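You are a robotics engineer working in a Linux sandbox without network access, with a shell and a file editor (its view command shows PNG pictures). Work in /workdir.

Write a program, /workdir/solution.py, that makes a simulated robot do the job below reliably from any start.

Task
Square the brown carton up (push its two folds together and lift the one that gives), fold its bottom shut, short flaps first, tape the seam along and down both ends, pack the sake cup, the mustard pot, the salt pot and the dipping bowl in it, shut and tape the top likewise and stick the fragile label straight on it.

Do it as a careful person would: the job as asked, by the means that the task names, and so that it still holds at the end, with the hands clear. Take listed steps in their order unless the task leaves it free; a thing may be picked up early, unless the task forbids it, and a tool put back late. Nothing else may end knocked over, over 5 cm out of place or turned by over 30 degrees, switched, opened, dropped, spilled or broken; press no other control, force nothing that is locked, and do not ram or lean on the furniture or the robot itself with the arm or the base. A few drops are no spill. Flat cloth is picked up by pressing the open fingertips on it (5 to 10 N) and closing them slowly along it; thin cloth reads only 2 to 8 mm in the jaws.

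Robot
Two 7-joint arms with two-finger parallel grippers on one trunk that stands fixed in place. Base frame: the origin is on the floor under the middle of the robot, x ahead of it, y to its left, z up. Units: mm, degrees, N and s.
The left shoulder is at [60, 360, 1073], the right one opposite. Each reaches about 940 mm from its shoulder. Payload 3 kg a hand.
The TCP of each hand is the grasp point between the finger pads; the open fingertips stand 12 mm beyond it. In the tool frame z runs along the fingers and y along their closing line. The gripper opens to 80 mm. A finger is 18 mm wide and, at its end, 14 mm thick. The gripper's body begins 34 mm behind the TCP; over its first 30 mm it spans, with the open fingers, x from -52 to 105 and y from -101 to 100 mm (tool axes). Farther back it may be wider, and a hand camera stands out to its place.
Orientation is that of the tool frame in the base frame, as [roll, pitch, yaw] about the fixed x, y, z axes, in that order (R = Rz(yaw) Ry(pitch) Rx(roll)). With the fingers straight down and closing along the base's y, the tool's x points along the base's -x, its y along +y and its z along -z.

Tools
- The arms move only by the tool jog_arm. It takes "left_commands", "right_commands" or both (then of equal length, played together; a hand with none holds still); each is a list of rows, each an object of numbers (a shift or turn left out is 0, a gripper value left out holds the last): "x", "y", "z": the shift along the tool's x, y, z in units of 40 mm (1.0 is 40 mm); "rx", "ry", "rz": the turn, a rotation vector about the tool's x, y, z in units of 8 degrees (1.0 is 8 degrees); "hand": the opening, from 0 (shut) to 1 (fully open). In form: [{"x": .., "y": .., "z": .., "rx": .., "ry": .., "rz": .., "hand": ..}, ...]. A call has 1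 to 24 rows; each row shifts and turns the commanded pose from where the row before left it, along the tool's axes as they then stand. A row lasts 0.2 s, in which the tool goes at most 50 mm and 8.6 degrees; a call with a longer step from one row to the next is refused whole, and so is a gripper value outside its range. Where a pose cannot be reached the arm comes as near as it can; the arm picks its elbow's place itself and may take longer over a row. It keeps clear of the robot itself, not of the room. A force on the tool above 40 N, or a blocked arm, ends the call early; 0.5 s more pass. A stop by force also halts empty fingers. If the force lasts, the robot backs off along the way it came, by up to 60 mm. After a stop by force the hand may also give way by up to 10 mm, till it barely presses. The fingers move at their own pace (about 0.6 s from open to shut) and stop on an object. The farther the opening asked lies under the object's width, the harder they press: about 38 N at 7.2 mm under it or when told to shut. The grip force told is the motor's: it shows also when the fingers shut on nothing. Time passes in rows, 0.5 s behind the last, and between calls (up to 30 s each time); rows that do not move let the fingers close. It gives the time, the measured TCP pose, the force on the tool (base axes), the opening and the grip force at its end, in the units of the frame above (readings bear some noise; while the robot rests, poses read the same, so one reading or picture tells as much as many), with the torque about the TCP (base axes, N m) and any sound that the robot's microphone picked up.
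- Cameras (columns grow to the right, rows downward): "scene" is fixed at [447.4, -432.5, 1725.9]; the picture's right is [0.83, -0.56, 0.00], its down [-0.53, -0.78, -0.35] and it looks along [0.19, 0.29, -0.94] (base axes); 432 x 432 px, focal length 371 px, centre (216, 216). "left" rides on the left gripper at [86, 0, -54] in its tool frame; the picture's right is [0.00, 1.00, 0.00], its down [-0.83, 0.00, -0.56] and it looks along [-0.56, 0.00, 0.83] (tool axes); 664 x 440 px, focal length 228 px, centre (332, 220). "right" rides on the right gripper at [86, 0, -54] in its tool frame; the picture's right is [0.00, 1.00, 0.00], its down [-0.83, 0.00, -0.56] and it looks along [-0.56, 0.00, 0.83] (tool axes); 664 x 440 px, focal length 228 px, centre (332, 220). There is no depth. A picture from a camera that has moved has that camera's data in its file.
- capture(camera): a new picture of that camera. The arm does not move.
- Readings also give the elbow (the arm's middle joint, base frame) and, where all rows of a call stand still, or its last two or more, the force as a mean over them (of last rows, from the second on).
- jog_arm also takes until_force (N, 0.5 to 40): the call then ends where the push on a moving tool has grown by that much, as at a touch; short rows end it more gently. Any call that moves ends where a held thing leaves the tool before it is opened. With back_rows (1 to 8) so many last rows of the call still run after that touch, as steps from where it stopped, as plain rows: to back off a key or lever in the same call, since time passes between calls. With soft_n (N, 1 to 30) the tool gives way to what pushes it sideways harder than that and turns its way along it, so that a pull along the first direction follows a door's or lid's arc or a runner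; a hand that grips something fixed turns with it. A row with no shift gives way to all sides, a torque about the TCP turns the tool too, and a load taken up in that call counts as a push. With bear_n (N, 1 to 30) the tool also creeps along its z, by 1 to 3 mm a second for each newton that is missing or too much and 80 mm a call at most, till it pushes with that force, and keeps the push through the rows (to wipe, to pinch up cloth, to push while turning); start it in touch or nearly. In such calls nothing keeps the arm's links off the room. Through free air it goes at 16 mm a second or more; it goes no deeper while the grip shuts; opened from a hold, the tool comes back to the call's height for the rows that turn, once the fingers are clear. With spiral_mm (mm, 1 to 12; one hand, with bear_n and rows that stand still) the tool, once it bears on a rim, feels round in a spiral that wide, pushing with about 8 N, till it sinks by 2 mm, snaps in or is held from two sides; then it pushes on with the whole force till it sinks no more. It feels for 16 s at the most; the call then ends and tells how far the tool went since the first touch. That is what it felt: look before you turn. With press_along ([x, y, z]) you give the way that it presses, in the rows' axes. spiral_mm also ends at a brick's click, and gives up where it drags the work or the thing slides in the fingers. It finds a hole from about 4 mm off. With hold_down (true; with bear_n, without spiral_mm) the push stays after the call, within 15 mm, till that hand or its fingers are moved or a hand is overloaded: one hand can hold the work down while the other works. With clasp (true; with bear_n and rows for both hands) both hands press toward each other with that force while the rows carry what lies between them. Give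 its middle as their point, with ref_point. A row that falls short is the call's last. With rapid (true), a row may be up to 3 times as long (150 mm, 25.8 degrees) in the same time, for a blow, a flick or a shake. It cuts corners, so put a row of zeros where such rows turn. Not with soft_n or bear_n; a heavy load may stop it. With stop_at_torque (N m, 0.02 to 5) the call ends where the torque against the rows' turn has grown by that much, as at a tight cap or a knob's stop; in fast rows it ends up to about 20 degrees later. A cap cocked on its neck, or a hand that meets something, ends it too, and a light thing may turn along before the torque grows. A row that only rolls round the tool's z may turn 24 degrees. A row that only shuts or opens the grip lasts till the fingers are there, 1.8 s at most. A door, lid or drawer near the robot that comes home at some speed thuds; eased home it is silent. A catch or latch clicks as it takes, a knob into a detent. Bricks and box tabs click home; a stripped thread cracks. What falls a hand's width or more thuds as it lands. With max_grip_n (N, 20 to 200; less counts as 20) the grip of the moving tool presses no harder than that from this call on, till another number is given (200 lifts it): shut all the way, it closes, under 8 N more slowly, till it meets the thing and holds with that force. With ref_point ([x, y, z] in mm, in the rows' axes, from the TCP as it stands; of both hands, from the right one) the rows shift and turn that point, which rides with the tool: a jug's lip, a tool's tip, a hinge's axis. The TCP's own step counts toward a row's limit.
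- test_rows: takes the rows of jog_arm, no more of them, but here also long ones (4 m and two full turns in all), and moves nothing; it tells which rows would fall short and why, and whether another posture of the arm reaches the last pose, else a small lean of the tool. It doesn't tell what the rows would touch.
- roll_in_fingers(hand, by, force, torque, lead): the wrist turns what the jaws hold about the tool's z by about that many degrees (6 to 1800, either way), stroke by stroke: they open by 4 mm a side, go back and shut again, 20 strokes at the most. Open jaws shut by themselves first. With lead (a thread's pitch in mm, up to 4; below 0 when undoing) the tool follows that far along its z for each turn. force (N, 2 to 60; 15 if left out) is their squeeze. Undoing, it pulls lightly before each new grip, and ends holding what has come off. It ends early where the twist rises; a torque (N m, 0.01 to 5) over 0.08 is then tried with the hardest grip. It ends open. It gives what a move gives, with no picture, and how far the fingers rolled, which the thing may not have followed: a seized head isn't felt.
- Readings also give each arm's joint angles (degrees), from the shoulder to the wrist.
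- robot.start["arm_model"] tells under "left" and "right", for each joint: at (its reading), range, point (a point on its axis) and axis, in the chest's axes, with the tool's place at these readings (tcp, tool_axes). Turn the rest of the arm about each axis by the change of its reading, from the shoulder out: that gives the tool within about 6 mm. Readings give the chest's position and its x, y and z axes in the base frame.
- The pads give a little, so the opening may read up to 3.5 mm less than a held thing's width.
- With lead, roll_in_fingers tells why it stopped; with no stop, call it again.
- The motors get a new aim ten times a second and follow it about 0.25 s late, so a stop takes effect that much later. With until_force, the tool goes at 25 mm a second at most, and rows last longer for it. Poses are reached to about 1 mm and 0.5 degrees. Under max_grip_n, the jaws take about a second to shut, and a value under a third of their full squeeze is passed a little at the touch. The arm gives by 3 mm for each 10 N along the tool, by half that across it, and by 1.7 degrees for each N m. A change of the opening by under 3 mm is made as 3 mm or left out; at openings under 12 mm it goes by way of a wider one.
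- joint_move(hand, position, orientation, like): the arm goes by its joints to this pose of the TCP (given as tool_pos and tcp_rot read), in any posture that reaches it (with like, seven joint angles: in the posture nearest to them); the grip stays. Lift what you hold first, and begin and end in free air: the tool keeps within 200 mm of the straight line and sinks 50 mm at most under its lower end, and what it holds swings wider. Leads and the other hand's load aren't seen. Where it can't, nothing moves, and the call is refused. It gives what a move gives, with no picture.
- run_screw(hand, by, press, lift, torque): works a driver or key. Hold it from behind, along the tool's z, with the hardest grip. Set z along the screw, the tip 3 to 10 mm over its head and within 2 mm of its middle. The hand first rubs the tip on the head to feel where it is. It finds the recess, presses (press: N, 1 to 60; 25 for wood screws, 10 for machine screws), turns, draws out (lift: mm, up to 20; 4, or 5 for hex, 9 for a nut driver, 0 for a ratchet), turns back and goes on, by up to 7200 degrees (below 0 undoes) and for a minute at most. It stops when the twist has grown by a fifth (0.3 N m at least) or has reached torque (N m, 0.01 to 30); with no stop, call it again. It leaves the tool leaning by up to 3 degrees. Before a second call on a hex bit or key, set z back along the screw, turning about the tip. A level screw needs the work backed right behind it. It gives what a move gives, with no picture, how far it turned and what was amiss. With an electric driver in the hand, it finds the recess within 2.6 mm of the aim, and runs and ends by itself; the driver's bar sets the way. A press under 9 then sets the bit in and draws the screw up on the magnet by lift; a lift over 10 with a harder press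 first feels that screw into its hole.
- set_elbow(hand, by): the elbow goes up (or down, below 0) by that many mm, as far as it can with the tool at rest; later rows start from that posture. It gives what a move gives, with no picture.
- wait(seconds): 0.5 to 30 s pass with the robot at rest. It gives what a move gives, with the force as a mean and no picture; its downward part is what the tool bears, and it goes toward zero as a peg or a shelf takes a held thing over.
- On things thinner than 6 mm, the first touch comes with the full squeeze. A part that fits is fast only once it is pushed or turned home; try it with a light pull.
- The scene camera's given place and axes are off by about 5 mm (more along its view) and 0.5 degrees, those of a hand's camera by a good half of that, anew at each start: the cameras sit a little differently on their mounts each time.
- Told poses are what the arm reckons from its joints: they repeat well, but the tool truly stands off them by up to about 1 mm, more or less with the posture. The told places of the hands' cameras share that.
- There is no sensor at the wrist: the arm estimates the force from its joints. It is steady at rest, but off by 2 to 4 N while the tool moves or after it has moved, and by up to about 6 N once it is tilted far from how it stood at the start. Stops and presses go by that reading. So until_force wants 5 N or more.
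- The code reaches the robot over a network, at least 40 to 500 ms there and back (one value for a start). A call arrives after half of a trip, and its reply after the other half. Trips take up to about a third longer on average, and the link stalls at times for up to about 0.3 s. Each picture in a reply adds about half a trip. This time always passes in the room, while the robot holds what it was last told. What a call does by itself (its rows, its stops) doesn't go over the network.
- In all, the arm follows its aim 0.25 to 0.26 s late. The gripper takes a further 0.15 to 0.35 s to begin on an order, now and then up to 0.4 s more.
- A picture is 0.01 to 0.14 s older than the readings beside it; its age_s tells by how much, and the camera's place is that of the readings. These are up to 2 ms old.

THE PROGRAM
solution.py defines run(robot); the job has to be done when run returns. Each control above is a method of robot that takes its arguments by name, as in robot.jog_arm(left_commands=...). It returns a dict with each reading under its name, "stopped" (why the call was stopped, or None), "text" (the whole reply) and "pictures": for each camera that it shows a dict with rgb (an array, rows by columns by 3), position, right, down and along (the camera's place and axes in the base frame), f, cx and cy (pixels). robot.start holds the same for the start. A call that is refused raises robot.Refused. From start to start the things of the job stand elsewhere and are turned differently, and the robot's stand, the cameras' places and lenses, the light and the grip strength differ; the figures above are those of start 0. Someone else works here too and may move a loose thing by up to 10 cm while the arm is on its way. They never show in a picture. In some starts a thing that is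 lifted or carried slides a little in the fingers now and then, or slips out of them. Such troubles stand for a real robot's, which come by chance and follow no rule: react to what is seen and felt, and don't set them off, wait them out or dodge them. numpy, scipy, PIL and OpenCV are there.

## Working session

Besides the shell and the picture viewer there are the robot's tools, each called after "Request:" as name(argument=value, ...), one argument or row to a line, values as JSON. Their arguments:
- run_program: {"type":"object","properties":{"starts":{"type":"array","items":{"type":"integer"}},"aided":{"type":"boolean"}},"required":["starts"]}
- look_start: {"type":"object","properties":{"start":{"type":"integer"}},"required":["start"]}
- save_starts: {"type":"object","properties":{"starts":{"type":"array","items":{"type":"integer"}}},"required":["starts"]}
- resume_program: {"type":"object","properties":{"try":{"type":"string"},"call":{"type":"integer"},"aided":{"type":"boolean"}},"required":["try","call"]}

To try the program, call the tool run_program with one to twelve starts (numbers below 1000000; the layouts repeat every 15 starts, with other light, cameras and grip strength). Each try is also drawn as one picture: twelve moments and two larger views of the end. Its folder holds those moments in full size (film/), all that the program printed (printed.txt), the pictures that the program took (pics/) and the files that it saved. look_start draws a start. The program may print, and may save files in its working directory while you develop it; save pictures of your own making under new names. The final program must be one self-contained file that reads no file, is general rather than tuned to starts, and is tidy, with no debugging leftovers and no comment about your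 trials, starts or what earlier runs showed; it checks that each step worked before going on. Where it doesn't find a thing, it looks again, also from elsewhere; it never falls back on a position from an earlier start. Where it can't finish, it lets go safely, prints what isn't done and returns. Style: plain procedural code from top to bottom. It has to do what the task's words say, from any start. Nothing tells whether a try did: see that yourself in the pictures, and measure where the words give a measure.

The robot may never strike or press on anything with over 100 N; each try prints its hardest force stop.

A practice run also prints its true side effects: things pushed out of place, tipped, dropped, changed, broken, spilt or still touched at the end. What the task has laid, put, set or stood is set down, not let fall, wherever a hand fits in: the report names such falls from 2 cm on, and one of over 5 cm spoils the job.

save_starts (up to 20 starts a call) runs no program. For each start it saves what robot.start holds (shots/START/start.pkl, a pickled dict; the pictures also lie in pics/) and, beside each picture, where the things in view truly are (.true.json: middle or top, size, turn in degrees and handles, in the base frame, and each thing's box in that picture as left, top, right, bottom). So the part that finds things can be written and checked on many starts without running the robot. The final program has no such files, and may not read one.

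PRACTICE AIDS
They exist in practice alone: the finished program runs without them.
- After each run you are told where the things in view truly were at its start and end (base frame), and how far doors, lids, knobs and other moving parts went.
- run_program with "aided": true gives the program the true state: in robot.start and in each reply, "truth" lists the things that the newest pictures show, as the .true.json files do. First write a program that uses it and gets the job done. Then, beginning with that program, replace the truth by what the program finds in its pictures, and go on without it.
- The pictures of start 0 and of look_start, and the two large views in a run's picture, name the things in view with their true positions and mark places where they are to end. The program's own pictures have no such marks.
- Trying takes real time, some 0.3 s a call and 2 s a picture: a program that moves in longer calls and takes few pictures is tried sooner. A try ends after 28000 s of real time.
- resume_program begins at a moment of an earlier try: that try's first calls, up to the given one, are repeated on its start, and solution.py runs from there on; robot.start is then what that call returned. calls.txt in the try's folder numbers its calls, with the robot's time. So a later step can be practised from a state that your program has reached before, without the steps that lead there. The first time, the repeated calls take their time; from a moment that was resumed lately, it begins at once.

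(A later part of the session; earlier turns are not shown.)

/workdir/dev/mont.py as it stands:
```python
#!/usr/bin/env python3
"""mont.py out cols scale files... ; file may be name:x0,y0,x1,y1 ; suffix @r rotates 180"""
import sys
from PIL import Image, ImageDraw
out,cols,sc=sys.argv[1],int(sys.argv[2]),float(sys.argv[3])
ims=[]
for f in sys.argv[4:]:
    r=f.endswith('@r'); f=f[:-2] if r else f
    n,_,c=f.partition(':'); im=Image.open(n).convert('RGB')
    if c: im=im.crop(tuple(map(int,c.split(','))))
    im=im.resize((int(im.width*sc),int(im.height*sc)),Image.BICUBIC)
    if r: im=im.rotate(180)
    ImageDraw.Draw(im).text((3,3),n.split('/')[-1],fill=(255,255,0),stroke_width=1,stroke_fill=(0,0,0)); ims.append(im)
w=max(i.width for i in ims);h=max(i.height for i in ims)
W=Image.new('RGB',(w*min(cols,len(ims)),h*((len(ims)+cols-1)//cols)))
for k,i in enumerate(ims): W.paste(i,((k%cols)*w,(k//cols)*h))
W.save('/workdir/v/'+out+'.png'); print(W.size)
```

Request:
run_program(
  starts=[100,101,102,103,104,105,106,107,108,109],
)

```text
start 100: the program ran to its end; ended at 1257 s after 452 calls; force stops 0; side effects: none; picture: runs/072_start100/film.png
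truly, at the start (base frame, mm): brown carton middle [758.0, -144.0, 742.0], turned -90.0 degrees; sake cup middle [721.0, 102.0, 760.0], turned 0.0 degrees; brown carton inside top [713.0, -144.0, 818.0], turned -90.0 degrees; mustard pot middle [783.0, 21.0, 761.0], turned 158.0 degrees; salt pot middle [767.0, 193.0, 759.0], turned 63.0 degrees; dipping bowl middle [639.0, 199.0, 757.0], turned 67.0 degrees; fragile label middle [898.0, 83.0, 815.0], turned -98.0 degrees; brown carton back bottom flap middle [668.0, -294.0, 751.0], turned to 0.0 degrees (shut 90.0, open 0.0); brown carton right bottom flap middle [671.0, -324.0, 744.0], turned to -0.0 degrees (shut 90.0, open 0.0); brown carton back wall middle [756.0, -294.0, 751.0], turned to 178.0 degrees (shut 90.0, open 0.0); brown carton right wall middle [756.0, -325.0, 744.0], turned to 2.0 degrees (shut 90.0, open 0.0); brown carton front bottom flap middle [669.0, -144.0, 742.0], turned to 0.0 degrees (shut 90.0, open 0.0); brown carton left bottom flap middle [673.0, -114.0, 748.0], turned to 0.0 degrees (shut 90.0, open 0.0); brown carton back top flap middle [845.0, -295.0, 751.0], turned to 0.0 degrees (shut 90.0, open 0.0); brown carton left wall middle [758.0, -114.0, 748.0], turned to 2.0 degrees (shut 90.0, open 0.0); brown carton right top flap middle [841.0, -325.0, 744.0], turned to -0.0 degrees (shut 90.0, open 0.0)
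truly, at the end (base frame, mm): brown carton middle [650.0, -252.0, 792.0], turned 159.0 degrees; fragile label middle [683.0, -144.0, 845.0], turned -111.0 degrees; red tape gun middle [757.0, -624.0, 769.0], turned 34.0 degrees; brown carton right top flap middle [611.0, -154.0, 839.0], turned to 89.9 degrees (shut 90.0, open 0.0); brown carton back top flap middle [686.0, -142.0, 843.0], turned to 90.2 degrees (shut 90.0, open 0.0); brown carton right wall middle [574.0, -142.0, 792.0], turned to 88.0 degrees (shut 90.0, open 0.0); brown carton front top flap middle [663.0, -216.0, 843.0], turned to 90.2 degrees (shut 90.0, open 0.0); brown carton back wall middle [699.0, -106.0, 792.0], turned to 92.0 degrees (shut 90.0, open 0.0); brown carton left top flap middle [738.0, -204.0, 839.0], turned to 89.9 degrees (shut 90.0, open 0.0); brown carton left wall middle [775.0, -216.0, 792.0], turned to 88.0 degrees (shut 90.0, open 0.0)
truly, parts that move: brown carton back bottom flap turns from 90 (shut) to 0 (open) degrees: 0 at the start, -0.8 to 90.3 on the way, 90 at the end; brown carton right bottom flap turns from 90 (shut) to 0 (open) degrees: -0 at the start, -0 to 147.5 on the way, 89.7 at the end; brown carton back wall turns from 90 (shut) to 0 (open) degrees: 178 at the start, 45.3 to 178 on the way, 92 at the end; brown carton right wall turns from 90 (shut) to 0 (open) degrees: 2 at the start, 2 to 134.7 on the way, 88 at the end; brown carton front bottom flap turns from 90 (shut) to 0 (open) degrees: 0 at the start, 0 to 90.3 on the way, 90 at the end; brown carton left bottom flap turns from 90 (shut) to 0 (open) degrees: 0 at the start, 0 to 142.9 on the way, 89.7 at the end; brown carton back top flap turns from 90 (shut) to 0 (open) degrees: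 0 at the start, -87.2 to 90.3 on the way, 90.2 at the end; brown carton left wall turns from 90 (shut) to 0 (open) degrees: 2 at the start, 2 to 134.7 on the way, 88 at the end
The carton is packed, taped and labelled.

start 101: the program ran to its end; ended at 1101 s after 419 calls; force stops 0; side effects: none; picture: runs/072_start101/film.png
truly, at the start (base frame, mm): brown carton middle [687.0, -265.0, 742.0], turned -99.0 degrees; sake cup middle [650.0, 71.0, 760.0], turned 91.0 degrees; brown carton inside top [643.0, -258.0, 818.0], turned -99.0 degrees; mustard pot middle [824.0, -88.0, 761.0], turned 101.0 degrees; salt pot middle [781.0, -2.0, 759.0], turned -56.0 degrees; dipping bowl middle [711.0, 185.0, 757.0], turned 124.0 degrees; fragile label middle [899.0, 46.0, 815.0], turned -91.0 degrees; brown carton back bottom flap middle [575.0, -399.0, 751.0], turned to 0.0 degrees (shut 90.0, open 0.0); brown carton front bottom flap middle [599.0, -251.0, 742.0], turned to 0.0 degrees (shut 90.0, open 0.0); brown carton left bottom flap middle [608.0, -222.0, 748.0], turned to 0.0 degrees (shut 90.0, open 0.0); brown carton back wall middle [663.0, -413.0, 751.0], turned to 178.0 degrees (shut 90.0, open 0.0); brown carton left wall middle [692.0, -235.0, 748.0], turned to 2.0 degrees (shut 90.0, open 0.0)
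truly, at the end (base frame, mm): brown carton middle [651.0, -249.0, 792.0], turned 160.0 degrees; fragile label middle [682.0, -142.0, 845.0], turned -109.0 degrees; red tape gun middle [752.0, -633.0, 769.0], turned 30.0 degrees; brown carton right top flap middle [610.0, -152.0, 839.0], turned to 89.9 degrees (shut 90.0, open 0.0); brown carton back top flap middle [684.0, -139.0, 843.0], turned to 90.2 degrees (shut 90.0, open 0.0); brown carton right wall middle [573.0, -140.0, 792.0], turned to 87.7 degrees (shut 90.0, open 0.0); brown carton front top flap middle [664.0, -213.0, 843.0], turned to 90.2 degrees (shut 90.0, open 0.0); brown carton back wall middle [697.0, -103.0, 792.0], turned to 92.3 degrees (shut 90.0, open 0.0); brown carton left top flap middle [738.0, -200.0, 839.0], turned to 89.9 degrees (shut 90.0, open 0.0); brown carton left wall middle [775.0, -211.0, 792.0], turned to 87.7 degrees (shut 90.0, open 0.0)
truly, parts that move: brown carton back bottom flap turns from 90 (shut) to 0 (open) degrees: 0 at the start, -0.7 to 90.3 on the way, 90 at the end; brown carton front bottom flap turns from 90 (shut) to 0 (open) degrees: 0 at the start, -0.3 to 90.3 on the way, 90 at the end; brown carton left bottom flap turns from 90 (shut) to 0 (open) degrees: 0 at the start, 0 to 147.1 on the way, 89.7 at the end; brown carton back wall turns from 90 (shut) to 0 (open) degrees: 178 at the start, 45.7 to 178 on the way, 92.3 at the end; brown carton left wall turns from 90 (shut) to 0 (open) degrees: 2 at the start, 2 to 134.3 on the way, 87.7 at the end; brown carton back top flap turns from 90 (shut) to 0 (open) degrees: 0 at the start, -88.7 to 90.3 on the way, 90.2 at the end; brown carton front top flap turns from 90 (shut) to 0 (open) degrees: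 0 at the start, -89 to 90.5 on the way, 90.2 at the end; brown carton left top flap turns from 90 (shut) to 0 (open) degrees: 0 at the start, -59.3 to 123.8 on the way, 89.9 at the end
The carton is packed, taped and labelled.

start 102: the program ran to its end; ended at 547 s after 220 calls; force stops 0; side effects: none; picture: runs/072_start102/film.png
truly, at the start (base frame, mm): brown carton middle [736.0, -35.0, 742.0], turned -82.0 degrees; sake cup middle [728.0, 129.0, 760.0], turned 131.0 degrees; brown carton inside top [692.0, -41.0, 818.0], turned -82.0 degrees; mustard pot middle [748.0, 405.0, 761.0], turned -166.0 degrees; salt pot middle [661.0, 399.0, 759.0], turned -73.0 degrees; dipping bowl middle [656.0, 264.0, 757.0], turned 8.0 degrees; fragile label middle [873.0, 322.0, 815.0], turned -120.0 degrees; brown carton left bottom flap middle [648.0, -17.0, 748.0], turned to 0.0 degrees (shut 90.0, open 0.0); brown carton front bottom flap middle [648.0, -47.0, 742.0], turned to 0.0 degrees (shut 90.0, open 0.0); brown carton back bottom flap middle [668.0, -196.0, 751.0], turned to 0.0 degrees (shut 90.0, open 0.0); brown carton left wall middle [732.0, -5.0, 748.0], turned to 2.0 degrees (shut 90.0, open 0.0); brown carton back wall middle [756.0, -184.0, 751.0], turned to 178.0 degrees (shut 90.0, open 0.0); label feeder middle [895.0, 309.0, 777.0], turned -120.0 degrees; brown carton left top flap middle [816.0, 6.0, 748.0], turned to 0.0 degrees (shut 90.0, open 0.0); brown carton front top flap middle [824.0, -23.0, 742.0], turned to 0.0 degrees (shut 90.0, open 0.0)
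truly, at the end (base frame, mm): sake cup middle [725.0, 180.0, 760.0], turned 161.0 degrees; brown carton inside top [692.0, -41.0, 818.0], turned -82.0 degrees; mustard pot middle [785.0, 407.0, 761.0], turned -158.0 degrees; salt pot middle [661.0, 399.0, 759.0], turned -73.0 degrees; dipping bowl middle [656.0, 264.0, 757.0], turned 8.0 degrees; fragile label middle [873.0, 322.0, 815.0], turned -120.0 degrees; brown carton left wall middle [732.0, -5.0, 748.0], turned to 2.0 degrees (shut 90.0, open 0.0)
truly, parts that move: brown carton left bottom flap turns from 90 (shut) to 0 (open) degrees: 0 at the start, 0 to 0 on the way, 0 at the end; brown carton front bottom flap turns from 90 (shut) to 0 (open) degrees: 0 at the start, 0 to 0 on the way, 0 at the end; brown carton back bottom flap turns from 90 (shut) to 0 (open) degrees: 0 at the start, 0 to 0 on the way, 0 at the end; brown carton left wall turns from 90 (shut) to 0 (open) degrees: 2 at the start, 2 to 2 on the way, 2 at the end; brown carton back wall turns from 90 (shut) to 0 (open) degrees: 178 at the start, 178 to 178 on the way, 178 at the end; brown carton left top flap turns from 90 (shut) to 0 (open) degrees: 0 at the start, 0 to 0 on the way, 0 at the end; brown carton front top flap turns from 90 (shut) to 0 (open) degrees: 0 at the start, 0 to 0 on the way, 0 at the end; brown carton back top flap turns from 90 (shut) to 0 (open) degrees: 0 at the start, 0 to 0 on the way, 0 at the end
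Stopped by RuntimeError("the pots could not be moved out of the carton's way"). Not done: make room, square up, stand up, close bottom, tape bottom, open top, pack pots, close top, tape top, stick label, return gun

start 103: the program ran to its end; ended at 767 s after 282 calls; force stops 0; side effects: none; picture: runs/072_start103/film.png
truly, at the start (base frame, mm): brown carton middle [731.0, -73.0, 742.0], turned -93.0 degrees; sake cup middle [625.0, 235.0, 760.0], turned 134.0 degrees; brown carton inside top [686.0, -71.0, 818.0], turned -93.0 degrees; mustard pot middle [718.0, 243.0, 761.0], turned -49.0 degrees; salt pot middle [894.0, 91.0, 759.0], turned -24.0 degrees; dipping bowl middle [649.0, 121.0, 757.0], turned 172.0 degrees; fragile label middle [862.0, 282.0, 815.0], turned -81.0 degrees; brown carton back bottom flap middle [634.0, -218.0, 751.0], turned to 0.0 degrees (shut 90.0, open 0.0); brown carton front bottom flap middle [642.0, -68.0, 742.0], turned to 0.0 degrees (shut 90.0, open 0.0); brown carton left bottom flap middle [648.0, -39.0, 748.0], turned to 0.0 degrees (shut 90.0, open 0.0); label feeder middle [887.0, 286.0, 777.0], turned -81.0 degrees; brown carton back wall middle [723.0, -223.0, 751.0], turned to 178.0 degrees (shut 90.0, open 0.0); brown carton left wall middle [733.0, -43.0, 748.0], turned to 2.0 degrees (shut 90.0, open 0.0); brown carton back top flap middle [811.0, -228.0, 751.0], turned to 0.0 degrees (shut 90.0, open 0.0); brown carton front top flap middle [820.0, -78.0, 742.0], turned to 0.0 degrees (shut 90.0, open 0.0); brown carton left top flap middle [817.0, -48.0, 748.0], turned to 0.0 degrees (shut 90.0, open 0.0)
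truly, at the end (base frame, mm): brown carton middle [625.0, -252.0, 792.0], turned 98.0 degrees; sake cup middle [652.0, -243.0, 765.0], turned -37.0 degrees; brown carton inside top [701.0, -241.0, 748.0], turned 98.0 degrees; mustard pot middle [651.0, -168.0, 769.0], turned -6.0 degrees; salt pot middle [703.0, -241.0, 767.0], turned 36.0 degrees; dipping bowl middle [672.0, -319.0, 765.0], turned 32.0 degrees; fragile label middle [862.0, 282.0, 815.0], turned -81.0 degrees; brown carton back top flap middle [802.0, -220.0, 871.0], turned to -43.3 degrees (shut 90.0, open 0.0); brown carton left top flap middle [720.0, -361.0, 873.0], turned to -27.9 degrees (shut 90.0, open 0.0); brown carton front top flap middle [599.0, -256.0, 870.0], turned to -44.4 degrees (shut 90.0, open 0.0); brown carton right top flap middle [682.0, -115.0, 873.0], turned to -27.6 degrees (shut 90.0, open 0.0); brown carton back wall middle [776.0, -224.0, 792.0], turned to 92.5 degrees (shut 90.0, open 0.0); brown carton left wall middle [717.0, -344.0, 792.0], turned to 87.5 degrees (shut 90.0, open 0.0); brown carton right wall middle [685.0, -132.0, 792.0], turned to 87.5 degrees (shut 90.0, open 0.0); brown carton back bottom flap middle [739.0, -229.0, 742.0], turned to 90.1 degrees (shut 90.0, open 0.0); brown carton left bottom flap middle [710.0, -306.0, 746.0], turned to 89.8 degrees (shut 90.0, open 0.0)
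truly, parts that move: brown carton back bottom flap turns from 90 (shut) to 0 (open) degrees: 0 at the start, -0.7 to 90.3 on the way, 90.1 at the end; brown carton front bottom flap turns from 90 (shut) to 0 (open) degrees: 0 at the start, -0.4 to 90.3 on the way, 90.1 at the end; brown carton left bottom flap turns from 90 (shut) to 0 (open) degrees: 0 at the start, 0 to 145.2 on the way, 89.8 at the end; brown carton back wall turns from 90 (shut) to 0 (open) degrees: 178 at the start, 45 to 178 on the way, 92.5 at the end; brown carton left wall turns from 90 (shut) to 0 (open) degrees: 2 at the start, 2 to 135 on the way, 87.5 at the end; brown carton back top flap turns from 90 (shut) to 0 (open) degrees: 0 at the start, -87.7 to 0.9 on the way, -43.3 at the end; brown carton front top flap turns from 90 (shut) to 0 (open) degrees: 0 at the start, -88.9 to 1.6 on the way, -44.4 at the end; brown carton left top flap turns from 90 (shut) to 0 (open) degrees: 0 at the start, -60.5 to 0 on the way, -27.9 at the end
Stopped by RuntimeError("the salt pot doesn't stand in the carton"). Not done: pack pots, close top, tape top, stick label, return gun

start 104: the program ran to its end; ended at 1082 s after 424 calls; force stops 0; side effects: pk label is still touched; picture: runs/072_start104/film.png
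truly, at the start (base frame, mm): brown carton middle [762.0, -235.0, 742.0], turned -84.0 degrees; sake cup middle [676.0, -17.0, 760.0], turned 65.0 degrees; brown carton inside top [718.0, -240.0, 818.0], turned -84.0 degrees; mustard pot middle [789.0, -9.0, 761.0], turned 163.0 degrees; salt pot middle [754.0, 163.0, 759.0], turned -166.0 degrees; dipping bowl middle [722.0, 70.0, 757.0], turned 177.0 degrees; fragile label middle [892.0, 91.0, 815.0], turned -109.0 degrees; brown carton front bottom flap middle [674.0, -245.0, 742.0], turned to 0.0 degrees (shut 90.0, open 0.0); brown carton left bottom flap middle [674.0, -215.0, 748.0], turned to 0.0 degrees (shut 90.0, open 0.0); brown carton back bottom flap middle [691.0, -394.0, 751.0], turned to 0.0 degrees (shut 90.0, open 0.0); brown carton left wall middle [759.0, -205.0, 748.0], turned to 2.0 degrees (shut 90.0, open 0.0); brown carton back wall middle [779.0, -384.0, 751.0], turned to 178.0 degrees (shut 90.0, open 0.0); brown carton left top flap middle [843.0, -196.0, 748.0], turned to 0.0 degrees (shut 90.0, open 0.0); brown carton front top flap middle [850.0, -225.0, 742.0], turned to 0.0 degrees (shut 90.0, open 0.0); brown carton back top flap middle [867.0, -374.0, 751.0], turned to 0.0 degrees (shut 90.0, open 0.0); label feeder middle [916.0, 83.0, 777.0], turned -109.0 degrees
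truly, at the end (base frame, mm): brown carton middle [653.0, -253.0, 792.0], turned 160.0 degrees; fragile label middle [724.0, -42.0, 929.0], turned -101.0 degrees; brown carton back top flap middle [688.0, -143.0, 843.0], turned to 90.3 degrees (shut 90.0, open 0.0); brown carton back wall middle [701.0, -107.0, 792.0], turned to 91.7 degrees (shut 90.0, open 0.0); brown carton right top flap middle [613.0, -156.0, 839.0], turned to 90.0 degrees (shut 90.0, open 0.0); brown carton left top flap middle [742.0, -205.0, 839.0], turned to 90.0 degrees (shut 90.0, open 0.0); brown carton front top flap middle [666.0, -218.0, 843.0], turned to 90.2 degrees (shut 90.0, open 0.0); brown carton right wall middle [577.0, -144.0, 792.0], turned to 88.3 degrees (shut 90.0, open 0.0); brown carton left wall middle [778.0, -217.0, 792.0], turned to 88.3 degrees (shut 90.0, open 0.0); label feeder middle [916.0, 83.0, 777.0], turned -109.0 degrees; carton leaflet middle [1057.0, -265.0, 873.0], turned -90.0 degrees
truly, parts that move: brown carton front bottom flap turns from 90 (shut) to 0 (open) degrees: 0 at the start, 0 to 90.3 on the way, 90 at the end; brown carton left bottom flap turns from 90 (shut) to 0 (open) degrees: 0 at the start, 0 to 142.4 on the way, 89.7 at the end; brown carton back bottom flap turns from 90 (shut) to 0 (open) degrees: 0 at the start, -1.3 to 90.3 on the way, 90 at the end; brown carton left wall turns from 90 (shut) to 0 (open) degrees: 2 at the start, 2 to 134.3 on the way, 88.3 at the end; brown carton back wall turns from 90 (shut) to 0 (open) degrees: 178 at the start, 45.7 to 178 on the way, 91.7 at the end; brown carton left top flap turns from 90 (shut) to 0 (open) degrees: 0 at the start, -59.2 to 125.9 on the way, 90 at the end; brown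 carton front top flap turns from 90 (shut) to 0 (open) degrees: 0 at the start, -88.4 to 90.6 on the way, 90.2 at the end; brown carton back top flap turns from 90 (shut) to 0 (open) degrees: 0 at the start, -87.3 to 90.3 on the way, 90.3 at the end
Stopped by RuntimeError('a pose is out of reach'). Not done: stick label, return gun

start 105: the program ran to its end; ended at 1300 s after 433 calls; force stops 0; side effects: none; picture: runs/072_start105/film.png
truly, at the start (base frame, mm): brown carton middle [759.0, -274.0, 742.0], turned -83.0 degrees; sake cup middle [710.0, 59.0, 760.0], turned 129.0 degrees; brown carton inside top [715.0, -280.0, 818.0], turned -83.0 degrees; mustard pot middle [655.0, 155.0, 761.0], turned -132.0 degrees; salt pot middle [787.0, -99.0, 759.0], turned -110.0 degrees; dipping bowl middle [639.0, -90.0, 757.0], turned -165.0 degrees; fragile label middle [831.0, 96.0, 815.0], turned -88.0 degrees; brown carton left bottom flap middle [671.0, -255.0, 748.0], turned to 0.0 degrees (shut 90.0, open 0.0); brown carton front bottom flap middle [671.0, -285.0, 742.0], turned to 0.0 degrees (shut 90.0, open 0.0); brown carton back bottom flap middle [689.0, -434.0, 751.0], turned to 0.0 degrees (shut 90.0, open 0.0); brown carton left wall middle [755.0, -244.0, 748.0], turned to 2.0 degrees (shut 90.0, open 0.0); brown carton right bottom flap middle [697.0, -463.0, 744.0], turned to -0.0 degrees (shut 90.0, open 0.0); brown carton back wall middle [777.0, -423.0, 751.0], turned to 178.0 degrees (shut 90.0, open 0.0)
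truly, at the end (base frame, mm): brown carton middle [650.0, -248.0, 792.0], turned 160.0 degrees; fragile label middle [690.0, -142.0, 845.0], turned -110.0 degrees; red tape gun middle [891.0, -599.0, 769.0], turned -3.0 degrees; brown carton right top flap middle [609.0, -150.0, 839.0], turned to 89.9 degrees (shut 90.0, open 0.0); brown carton back top flap middle [684.0, -138.0, 843.0], turned to 90.2 degrees (shut 90.0, open 0.0); brown carton right wall middle [573.0, -138.0, 792.0], turned to 87.6 degrees (shut 90.0, open 0.0); brown carton front top flap middle [663.0, -212.0, 843.0], turned to 90.1 degrees (shut 90.0, open 0.0); brown carton back wall middle [697.0, -102.0, 792.0], turned to 92.4 degrees (shut 90.0, open 0.0); brown carton left top flap middle [737.0, -200.0, 839.0], turned to 89.9 degrees (shut 90.0, open 0.0); brown carton left wall middle [774.0, -212.0, 792.0], turned to 87.6 degrees (shut 90.0, open 0.0); scrap crock middle [1170.0, -600.0, 824.0], turned -90.0 degrees; label feeder middle [857.0, 96.0, 777.0], turned -88.0 degrees
truly, parts that move: brown carton left bottom flap turns from 90 (shut) to 0 (open) degrees: 0 at the start, 0 to 145.9 on the way, 89.7 at the end; brown carton front bottom flap turns from 90 (shut) to 0 (open) degrees: 0 at the start, 0 to 90.3 on the way, 90 at the end; brown carton back bottom flap turns from 90 (shut) to 0 (open) degrees: 0 at the start, -0.6 to 90.3 on the way, 90 at the end; brown carton left wall turns from 90 (shut) to 0 (open) degrees: 2 at the start, 2 to 134.7 on the way, 87.6 at the end; brown carton right bottom flap turns from 90 (shut) to 0 (open) degrees: -0 at the start, -0 to 146.1 on the way, 89.7 at the end; brown carton back wall turns from 90 (shut) to 0 (open) degrees: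 178 at the start, 45.3 to 178 on the way, 92.4 at the end; brown carton back top flap turns from 90 (shut) to 0 (open) degrees: 0 at the start, -87.9 to 90.3 on the way, 90.2 at the end; brown carton left top flap turns from 90 (shut) to 0 (open) degrees: 0 at the start, -60.1 to 124.6 on the way, 89.9 at the end
The carton is packed, taped and labelled.

start 106: the program ran to its end; ended at 1067 s after 399 calls; force stops 0; side effects: none; picture: runs/072_start106/film.png
truly, at the start (base frame, mm): brown carton middle [714.0, -143.0, 742.0], turned -80.0 degrees; sake cup middle [595.0, 59.0, 760.0], turned -89.0 degrees; brown carton inside top [670.0, -151.0, 818.0], turned -80.0 degrees; mustard pot middle [776.0, 181.0, 761.0], turned 35.0 degrees; salt pot middle [687.0, 32.0, 759.0], turned -87.0 degrees; dipping bowl middle [888.0, -37.0, 757.0], turned 157.0 degrees; fragile label middle [903.0, 106.0, 815.0], turned -105.0 degrees; brown carton back bottom flap middle [653.0, -307.0, 751.0], turned to 0.0 degrees (shut 90.0, open 0.0); brown carton front bottom flap middle [626.0, -159.0, 742.0], turned to 0.0 degrees (shut 90.0, open 0.0); brown carton left bottom flap middle [625.0, -129.0, 748.0], turned to 0.0 degrees (shut 90.0, open 0.0); brown carton back wall middle [740.0, -291.0, 751.0], turned to 178.0 degrees (shut 90.0, open 0.0); brown carton left wall middle [708.0, -114.0, 748.0], turned to 2.0 degrees (shut 90.0, open 0.0); brown carton back top flap middle [828.0, -275.0, 751.0], turned to 0.0 degrees (shut 90.0, open 0.0); brown carton left top flap middle [792.0, -98.0, 748.0], turned to 0.0 degrees (shut 90.0, open 0.0); brown carton front top flap middle [801.0, -127.0, 742.0], turned to 0.0 degrees (shut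 90.0, open 0.0); label feeder middle [928.0, 100.0, 777.0], turned -105.0 degrees
truly, at the end (base frame, mm): brown carton middle [653.0, -252.0, 792.0], turned 160.0 degrees; fragile label middle [685.0, -143.0, 845.0], turned -111.0 degrees; red tape gun middle [854.0, -585.0, 769.0], turned -14.0 degrees; brown carton right top flap middle [613.0, -154.0, 839.0], turned to 89.9 degrees (shut 90.0, open 0.0); brown carton back top flap middle [687.0, -142.0, 843.0], turned to 90.2 degrees (shut 90.0, open 0.0); brown carton right wall middle [577.0, -142.0, 792.0], turned to 87.6 degrees (shut 90.0, open 0.0); brown carton front top flap middle [666.0, -216.0, 843.0], turned to 90.2 degrees (shut 90.0, open 0.0); brown carton back wall middle [701.0, -106.0, 792.0], turned to 92.4 degrees (shut 90.0, open 0.0); brown carton left top flap middle [741.0, -204.0, 839.0], turned to 89.9 degrees (shut 90.0, open 0.0); brown carton left wall middle [777.0, -216.0, 792.0], turned to 87.6 degrees (shut 90.0, open 0.0); scrap crock middle [1170.0, -600.0, 824.0], turned -90.0 degrees; carton leaflet middle [1043.0, -242.0, 873.0], turned -92.0 degrees
truly, parts that move: brown carton back bottom flap turns from 90 (shut) to 0 (open) degrees: 0 at the start, 0 to 90.3 on the way, 90 at the end; brown carton front bottom flap turns from 90 (shut) to 0 (open) degrees: 0 at the start, -0.3 to 90.3 on the way, 90 at the end; brown carton left bottom flap turns from 90 (shut) to 0 (open) degrees: 0 at the start, 0 to 146.9 on the way, 89.7 at the end; brown carton back wall turns from 90 (shut) to 0 (open) degrees: 178 at the start, 46.2 to 178 on the way, 92.4 at the end; brown carton left wall turns from 90 (shut) to 0 (open) degrees: 2 at the start, 2 to 133.8 on the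 way, 87.6 at the end; brown carton back top flap turns from 90 (shut) to 0 (open) degrees: 0 at the start, -88.3 to 90.3 on the way, 90.2 at the end; brown carton left top flap turns from 90 (shut) to 0 (open) degrees: 0 at the start, -61.3 to 125.4 on the way, 89.9 at the end; brown carton front top flap turns from 90 (shut) to 0 (open) degrees: 0 at the start, -89.5 to 90.5 on the way, 90.2 at the end
The carton is packed, taped and labelled.

start 107: the program ran to its end; ended at 1057 s after 408 calls; force stops 0; side effects: none; picture: runs/072_start107/film.png
truly, at the start (base frame, mm): brown carton middle [712.0, -91.0, 742.0], turned -84.0 degrees; sake cup middle [866.0, 35.0, 760.0], turned 104.0 degrees; brown carton inside top [668.0, -95.0, 818.0], turned -84.0 degrees; mustard pot middle [576.0, 194.0, 761.0], turned -72.0 degrees; salt pot middle [733.0, 301.0, 759.0], turned 41.0 degrees; dipping bowl middle [766.0, 90.0, 757.0], turned -19.0 degrees; fragile label middle [887.0, 215.0, 815.0], turned -108.0 degrees; brown carton back bottom flap middle [641.0, -249.0, 751.0], turned to 0.0 degrees (shut 90.0, open 0.0); brown carton front bottom flap middle [624.0, -100.0, 742.0], turned to 0.0 degrees (shut 90.0, open 0.0); brown carton left bottom flap middle [625.0, -70.0, 748.0], turned to 0.0 degrees (shut 90.0, open 0.0); brown carton back wall middle [729.0, -240.0, 751.0], turned to 178.0 degrees (shut 90.0, open 0.0); brown carton left wall middle [709.0, -61.0, 748.0], turned to 2.0 degrees (shut 90.0, open 0.0); brown carton back top flap middle [817.0, -230.0, 751.0], turned to 0.0 degrees (shut 90.0, open 0.0); brown carton front top flap middle [801.0, -81.0, 742.0], turned to 0.0 degrees (shut 90.0, open 0.0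); brown carton left top flap middle [794.0, -51.0, 748.0], turned to 0.0 degrees (shut 90.0, open 0.0); red tape gun middle [755.0, -463.0, 769.0], turned 10.0 degrees
truly, at the end (base frame, mm): brown carton middle [654.0, -253.0, 792.0], turned 159.0 degrees; fragile label middle [685.0, -143.0, 845.0], turned -111.0 degrees; red tape gun middle [753.0, -461.0, 769.0], turned 10.0 degrees; brown carton right top flap middle [615.0, -154.0, 839.0], turned to 89.9 degrees (shut 90.0, open 0.0); brown carton front top flap middle [668.0, -217.0, 843.0], turned to 90.2 degrees (shut 90.0, open 0.0); brown carton back top flap middle [689.0, -143.0, 843.0], turned to 90.3 degrees (shut 90.0, open 0.0); brown carton left top flap middle [742.0, -206.0, 839.0], turned to 89.9 degrees (shut 90.0, open 0.0); brown carton right wall middle [579.0, -142.0, 792.0], turned to 87.5 degrees (shut 90.0, open 0.0); brown carton left wall middle [778.0, -218.0, 792.0], turned to 87.5 degrees (shut 90.0, open 0.0); brown carton back wall middle [703.0, -107.0, 792.0], turned to 92.5 degrees (shut 90.0, open 0.0)
truly, parts that move: brown carton back bottom flap turns from 90 (shut) to 0 (open) degrees: 0 at the start, -0.9 to 90.3 on the way, 90 at the end; brown carton front bottom flap turns from 90 (shut) to 0 (open) degrees: 0 at the start, -0.2 to 90.3 on the way, 90 at the end; brown carton left bottom flap turns from 90 (shut) to 0 (open) degrees: 0 at the start, 0 to 144.3 on the way, 89.7 at the end; brown carton back wall turns from 90 (shut) to 0 (open) degrees: 178 at the start, 45.8 to 178 on the way, 92.5 at the end; brown carton left wall turns from 90 (shut) to 0 (open) degrees: 2 at the start, 2 to 134.2 on the way, 87.5 at the end; brown carton back top flap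 turns from 90 (shut) to 0 (open) degrees: 0 at the start, -89.3 to 90.3 on the way, 90.3 at the end; brown carton front top flap turns from 90 (shut) to 0 (open) degrees: 0 at the start, -89.2 to 90.5 on the way, 90.2 at the end; brown carton left top flap turns from 90 (shut) to 0 (open) degrees: 0 at the start, -59.9 to 126.2 on the way, 89.9 at the end
The carton is packed, taped and labelled.

start 108: the program ran to its end; ended at 1039 s after 392 calls; force stops 0; side effects: none; picture: runs/072_start108/film.png
truly, at the start (base frame, mm): brown carton middle [712.0, -45.0, 742.0], turned -81.0 degrees; sake cup middle [661.0, 130.0, 760.0], turned 135.0 degrees; brown carton inside top [668.0, -52.0, 818.0], turned -81.0 degrees; mustard pot middle [667.0, 344.0, 761.0], turned -2.0 degrees; salt pot middle [657.0, 258.0, 759.0], turned -162.0 degrees; dipping bowl middle [762.0, 151.0, 757.0], turned 83.0 degrees; fragile label middle [864.0, 264.0, 815.0], turned -66.0 degrees; brown carton front bottom flap middle [624.0, -59.0, 742.0], turned to 0.0 degrees (shut 90.0, open 0.0); brown carton left bottom flap middle [623.0, -29.0, 748.0], turned to 0.0 degrees (shut 90.0, open 0.0); brown carton back bottom flap middle [648.0, -207.0, 751.0], turned to 0.0 degrees (shut 90.0, open 0.0); brown carton left wall middle [707.0, -15.0, 748.0], turned to 2.0 degrees (shut 90.0, open 0.0); brown carton back wall middle [736.0, -193.0, 751.0], turned to 178.0 degrees (shut 90.0, open 0.0); brown carton left top flap middle [791.0, -2.0, 748.0], turned to 0.0 degrees (shut 90.0, open 0.0); brown carton front top flap middle [800.0, -31.0, 742.0], turned to 0.0 degrees (shut 90.0, open 0.0); brown carton back top flap middle [824.0, -179.0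, 751.0], turned to 0.0 degrees (shut 90.0, open 0.0)
truly, at the end (base frame, mm): brown carton middle [650.0, -251.0, 792.0], turned 159.0 degrees; fragile label middle [689.0, -145.0, 845.0], turned -111.0 degrees; red tape gun middle [738.0, -458.0, 769.0], turned 14.0 degrees; brown carton right top flap middle [612.0, -153.0, 839.0], turned to 89.9 degrees (shut 90.0, open 0.0); brown carton front top flap middle [664.0, -215.0, 843.0], turned to 90.2 degrees (shut 90.0, open 0.0); brown carton back top flap middle [688.0, -142.0, 843.0], turned to 90.2 degrees (shut 90.0, open 0.0); brown carton left top flap middle [740.0, -204.0, 839.0], turned to 89.9 degrees (shut 90.0, open 0.0); brown carton right wall middle [577.0, -140.0, 792.0], turned to 88.5 degrees (shut 90.0, open 0.0); brown carton left wall middle [776.0, -217.0, 792.0], turned to 88.5 degrees (shut 90.0, open 0.0); brown carton back wall middle [702.0, -106.0, 792.0], turned to 91.5 degrees (shut 90.0, open 0.0)
truly, parts that move: brown carton front bottom flap turns from 90 (shut) to 0 (open) degrees: 0 at the start, -0.2 to 90.3 on the way, 90 at the end; brown carton left bottom flap turns from 90 (shut) to 0 (open) degrees: 0 at the start, 0 to 145.7 on the way, 89.7 at the end; brown carton back bottom flap turns from 90 (shut) to 0 (open) degrees: 0 at the start, -0.5 to 90.3 on the way, 90 at the end; brown carton left wall turns from 90 (shut) to 0 (open) degrees: 2 at the start, 2 to 134.5 on the way, 88.5 at the end; brown carton back wall turns from 90 (shut) to 0 (open) degrees: 178 at the start, 45.5 to 178 on the way, 91.5 at the end; brown carton left top flap turns from 90 (shut) to 0 (open) degrees: 0 at the start, -59.2 to 126.4 on the way, 89.9 at the end; brown carton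 front top flap turns from 90 (shut) to 0 (open) degrees: 0 at the start, -88.9 to 90.6 on the way, 90.2 at the end; brown carton back top flap turns from 90 (shut) to 0 (open) degrees: 0 at the start, -87.9 to 90.3 on the way, 90.2 at the end
The carton is packed, taped and labelled.

start 109: the program ran to its end; ended at 1357 s after 454 calls; force stops 0; side effects: none; picture: runs/072_start109/film.png
truly, at the start (base frame, mm): brown carton middle [740.0, 25.0, 742.0], turned -90.0 degrees; sake cup middle [583.0, 235.0, 760.0], turned -5.0 degrees; brown carton inside top [695.0, 25.0, 818.0], turned -90.0 degrees; mustard pot middle [771.0, 281.0, 761.0], turned 44.0 degrees; salt pot middle [793.0, 163.0, 759.0], turned -165.0 degrees; dipping bowl middle [798.0, 399.0, 757.0], turned 105.0 degrees; fragile label middle [860.0, 280.0, 815.0], turned -90.0 degrees; brown carton back bottom flap middle [651.0, -125.0, 751.0], turned to 0.0 degrees (shut 90.0, open 0.0); brown carton back wall middle [740.0, -125.0, 751.0], turned to 178.0 degrees (shut 90.0, open 0.0); label feeder middle [886.0, 280.0, 777.0], turned -90.0 degrees; brown carton front bottom flap middle [651.0, 25.0, 742.0], turned to 0.0 degrees (shut 90.0, open 0.0); brown carton left bottom flap middle [655.0, 55.0, 748.0], turned to 0.0 degrees (shut 90.0, open 0.0); brown carton left wall middle [740.0, 55.0, 748.0], turned to 2.0 degrees (shut 90.0, open 0.0); brown carton back top flap middle [829.0, -125.0, 751.0], turned to 0.0 degrees (shut 90.0, open 0.0)
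truly, at the end (base frame, mm): brown carton middle [652.0, -252.0, 792.0], turned 160.0 degrees; fragile label middle [691.0, -147.0, 845.0], turned -110.0 degrees; red tape gun middle [773.0, -390.0, 769.0], turned 10.0 degrees; brown carton front top flap middle [665.0, -216.0, 843.0], turned to 90.2 degrees (shut 90.0, open 0.0); brown carton left top flap middle [740.0, -204.0, 839.0], turned to 89.9 degrees (shut 90.0, open 0.0); brown carton left wall middle [776.0, -215.0, 792.0], turned to 87.6 degrees (shut 90.0, open 0.0); brown carton right top flap middle [611.0, -154.0, 839.0], turned to 89.9 degrees (shut 90.0, open 0.0); brown carton back top flap middle [686.0, -141.0, 843.0], turned to 90.2 degrees (shut 90.0, open 0.0); brown carton right wall middle [575.0, -142.0, 792.0], turned to 87.6 degrees (shut 90.0, open 0.0); brown carton back wall middle [699.0, -105.0, 792.0], turned to 92.4 degrees (shut 90.0, open 0.0)
truly, parts that move: brown carton back bottom flap turns from 90 (shut) to 0 (open) degrees: 0 at the start, -0.7 to 90.3 on the way, 90 at the end; brown carton back wall turns from 90 (shut) to 0 (open) degrees: 178 at the start, 45.3 to 178 on the way, 92.4 at the end; brown carton front bottom flap turns from 90 (shut) to 0 (open) degrees: 0 at the start, 0 to 90.3 on the way, 90 at the end; brown carton left bottom flap turns from 90 (shut) to 0 (open) degrees: 0 at the start, 0 to 145.7 on the way, 89.7 at the end; brown carton left wall turns from 90 (shut) to 0 (open) degrees: 2 at the start, 2 to 134.7 on the way, 87.6 at the end; brown carton back top flap turns from 90 (shut) to 0 (open) degrees: 0 at the start, -88.8 to 90.3 on the way, 90.2 at the end; brown carton left top flap turns from 90 (shut) to 0 (open) degrees: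 0 at the start, -58.8 to 126.3 on the way, 89.9 at the end; brown carton front top flap turns from 90 (shut) to 0 (open) degrees: 0 at the start, -88.5 to 90.5 on the way, 90.2 at the end
The carton is packed, taped and labelled.
```

```bash
cd /workdir; cp -r src src_072; cat src/k_label.py; ls runs/072_start104; tail -22 runs/072_start104/calls.txt | tr '\n' ';'; ls runs/072_start104/pics | grep png | tail -12
```

```text
# ---------------------------------------------------------------- the label

def label_pinch(point, heading, style, opening=None):
    """The left hand's pose with its fingertips at point, one over the other, pointing down toward heading. The style
    gives the camera's side (1 is left) and how far the wrist is swung to the right in the plane of the pads."""
    side, swing = style
    R = turn(toward(heading + 90), -50) @ tilted(heading + 90 * side)
    return point - R[:, 2] * 12, turn(R[:, 1], side * swing) @ R, opening


def locate_label():
    for x, heading in ((720, 150), (660, 180)):
        view = look_from("left", on_table((x, state["label"][1]), 300), tilted(heading, 10))
        place = find_label([view], state["label"], (110, 110, 30))
        if place is not None:
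            state["label"] = place
            return place
    raise RuntimeError("the label can't be seen on its feeder")


def peel_label(bite):
    """Pinch that much of the label's free end in a style that keeps clear of the paper roll, lift it off and tell the style."""
    def room(style):
        pose = label_pinch(local(place, -66, 0, FEEDER + 3), place[2], style, 36)
        return min(8, *gap_to(hand_balls("left", pose), fixtures()[3:]))

    place = locate_label()
    style = max(((1, 0), (1, 10), (-1, 0), (-1, 10), (-1, 20), (-1, 28)), key=room)
    travel("left", label_pinch(local(place, -72, 0, FEEDER + 12), place[2], style, 36), 240)
    move(left=[label_pinch(local(place, u, 0, FEEDER + z), place[2], style) for u, z in ((-66, 3), (bite - 61, 3), (bite - 57, 8))], mm=5)
    shut("left", 20)
    move(left=label_pinch(local(place, -90, 0, 150), place[2], style), mm=4)
    move(left=label_pinch(local(place, -110, 0, 240), place[2], style), mm=15)
    return style


def lay_label(style):
    """Touch the carton with the label's far edge and lower the rest about it. The glue clings to the fingers,
    so the right hand holds the label down while they draw off."""
    heading = state["box"][2]
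    arc = [label_pinch(on_box(57 - 100 * cos(a), LABEL_ASIDE, HEIGHT + 100 * sin(a)), heading, style)
           for a in np.linspace(55, 15 + 0.3 * style[1], 5)]
    press = tips_at(on_box(46, LABEL_ASIDE, HEIGHT - 3), tilted(heading - 70, -35), 12, edge=9)
    move(left=shifted(arc[0], Z * 40), mm=20)
    move(left=arc[0], mm=8)
    move(left=arc[1:], mm=4)
    travel("right", shifted(press, toward(heading - 70) * 120 + Z * 70), 260)
    move(right=shifted(press, Z * 14), mm=15)
    move(right=press, mm=3)
    let_go("left", 13)
    move(left=shifted(aim("left"), Z * 14 - toward(heading) * 30), mm=3)
    move(left=shifted(aim("left"), Z * 60 - toward(heading) * 30, 80), mm=8)
    move(right=shifted(press, toward(heading - 70) * 20 + Z * 70), mm=10)


def label_on_box():
    move(*[station(hand, state["box"]) for hand in HANDS])
    return find_label([look(hand) for hand in HANDS], (*on_box(0, LABEL_ASIDE, 0)[:2], state["box"][2]), (40, 40, 30), HEIGHT)


def stick_label():
    stand_aside("right")
    for bite in (16, 18, 20, 17):
        try:
            lay_label(peel_label(bite))
        except Slip:
            move(left=lifted(aim("left"), 80, 36), mm=8)
        place = label_on_box()
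        if place is not None:
            break
    require(place is not None, "the label didn't get onto the carton")
    dabs = [tips_at(local(place, u, w, HEIGHT + z), tilted(place[2] + 180), 24)
            for w, direction in ((-8, 1), (8, -1)) for u in np.linspace(48, -48, 7)[::direction] for z in (7, -3, -3, -3, 7)]
    travel("right", shifted(dabs[0], Z * 25), 200)
    move(right=dabs, mm=5)
    move(right=shifted(dabs[-1], Z * 80), mm=20)
    place = label_on_box()
    require(place is not None and abs(place[2] - state["box"][2]) < 5, "the label isn't straight")


calls.txt
film
film.png
pics
printed.txt
solution.py
403 1035.6 s jog_arm;404 1035.7 s capture;405 1035.9 s capture;406 1038.6 s jog_arm;407 1038.7 s capture;408 1041.2 s jog_arm;409 1046.2 s jog_arm;410 1046.3 s capture;411 1050.7 s jog_arm;412 1053.5 s jog_arm;413 1055.8 s jog_arm;414 1055.8 s capture;415 1061.0 s jog_arm;416 1063.6 s jog_arm;417 1065.8 s jog_arm;418 1070.6 s jog_arm;419 1072.6 s jog_arm;420 1075.6 s jog_arm;421 1076.4 s jog_arm;422 1080.3 s jog_arm;423 1081.3 s jog_arm;424 1082.1 s jog_arm;377_left.png
378_right.png
388_left.png
389_right.png
405_right.png
409_right.png
411_right.png
456_left.png
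457_right.png
459_left.png
462_right.png
466_left.png
```

View /workdir/runs/072_start104/film.png

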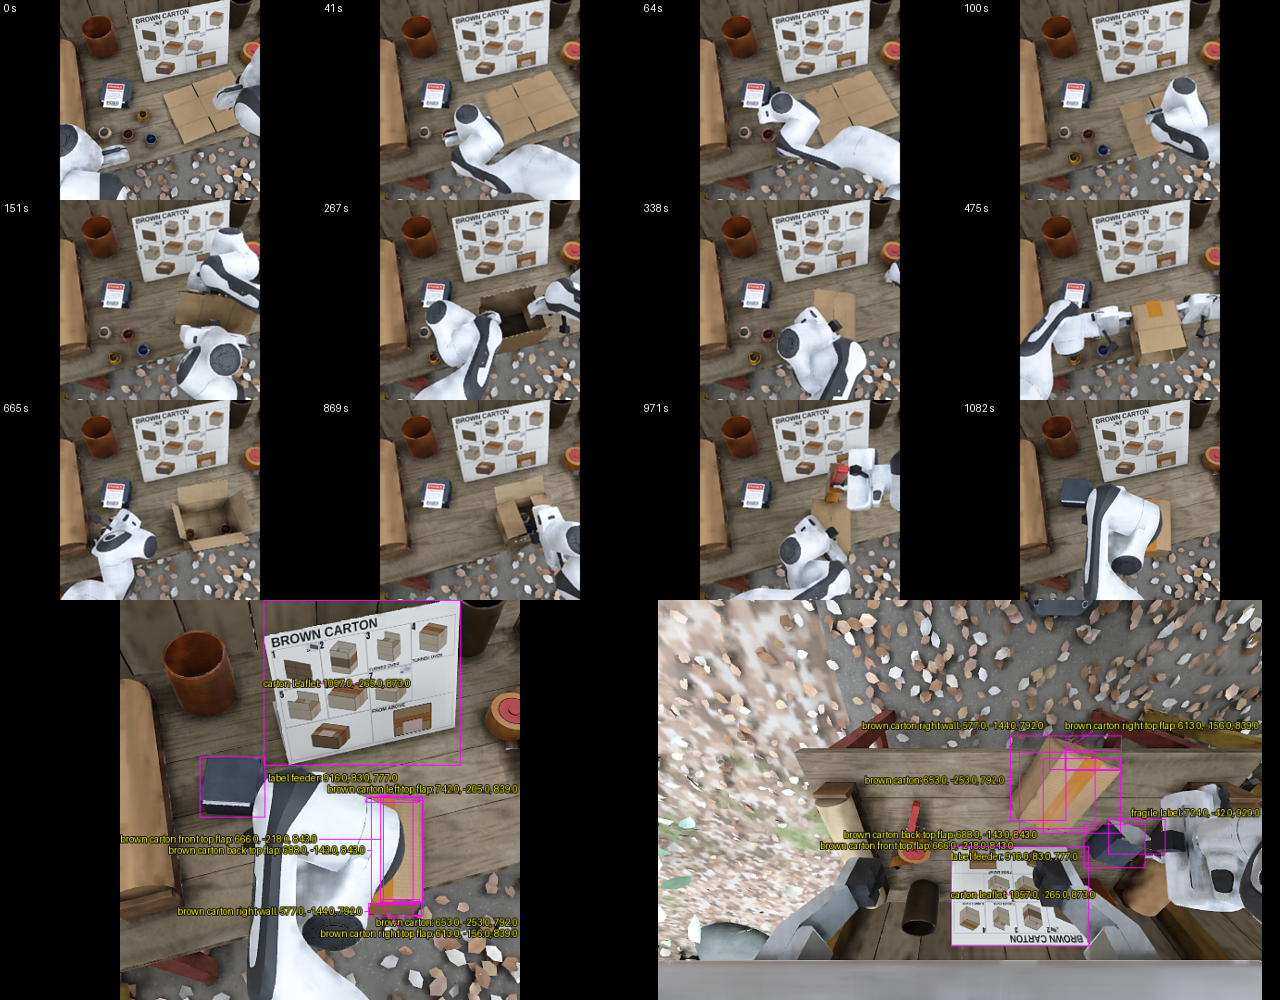

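```bash
cd /workdir; f=$(ls runs/072_start103/pics/*_right.png | tail -1); echo $f; ls runs/072_start102/pics | grep png | tr '\n' ' ' | sed 's/.png//g; s/_left/L/g; s/_right/R/g'; python3 dev/mont.py a 2 2.4 $f:220,100,450,330 $(ls runs/072_start102/pics/*_left.png | tail -2 | head -1):180,100,480,330
```

```text
runs/072_start103/pics/320_right.png
000L 000R 000_scene 002L 003R 006L 007R 011L 012R 015L 016R 022R 039L 049L 051L 055L 059L 068L 071L 075L 079L 088L 090L 094L 098L 108L 110L 114L 118L 126L 128L 131L 135L 143L 145L 149L 152L 160L 162L 166L 169L 177L 179L 183L 186L 194L 196L 199L 203L 209L 212L 215L 218L 224L 226L 229L 233L 238L 240L 243L 247L 252L 254L 257L (1440, 552)
```

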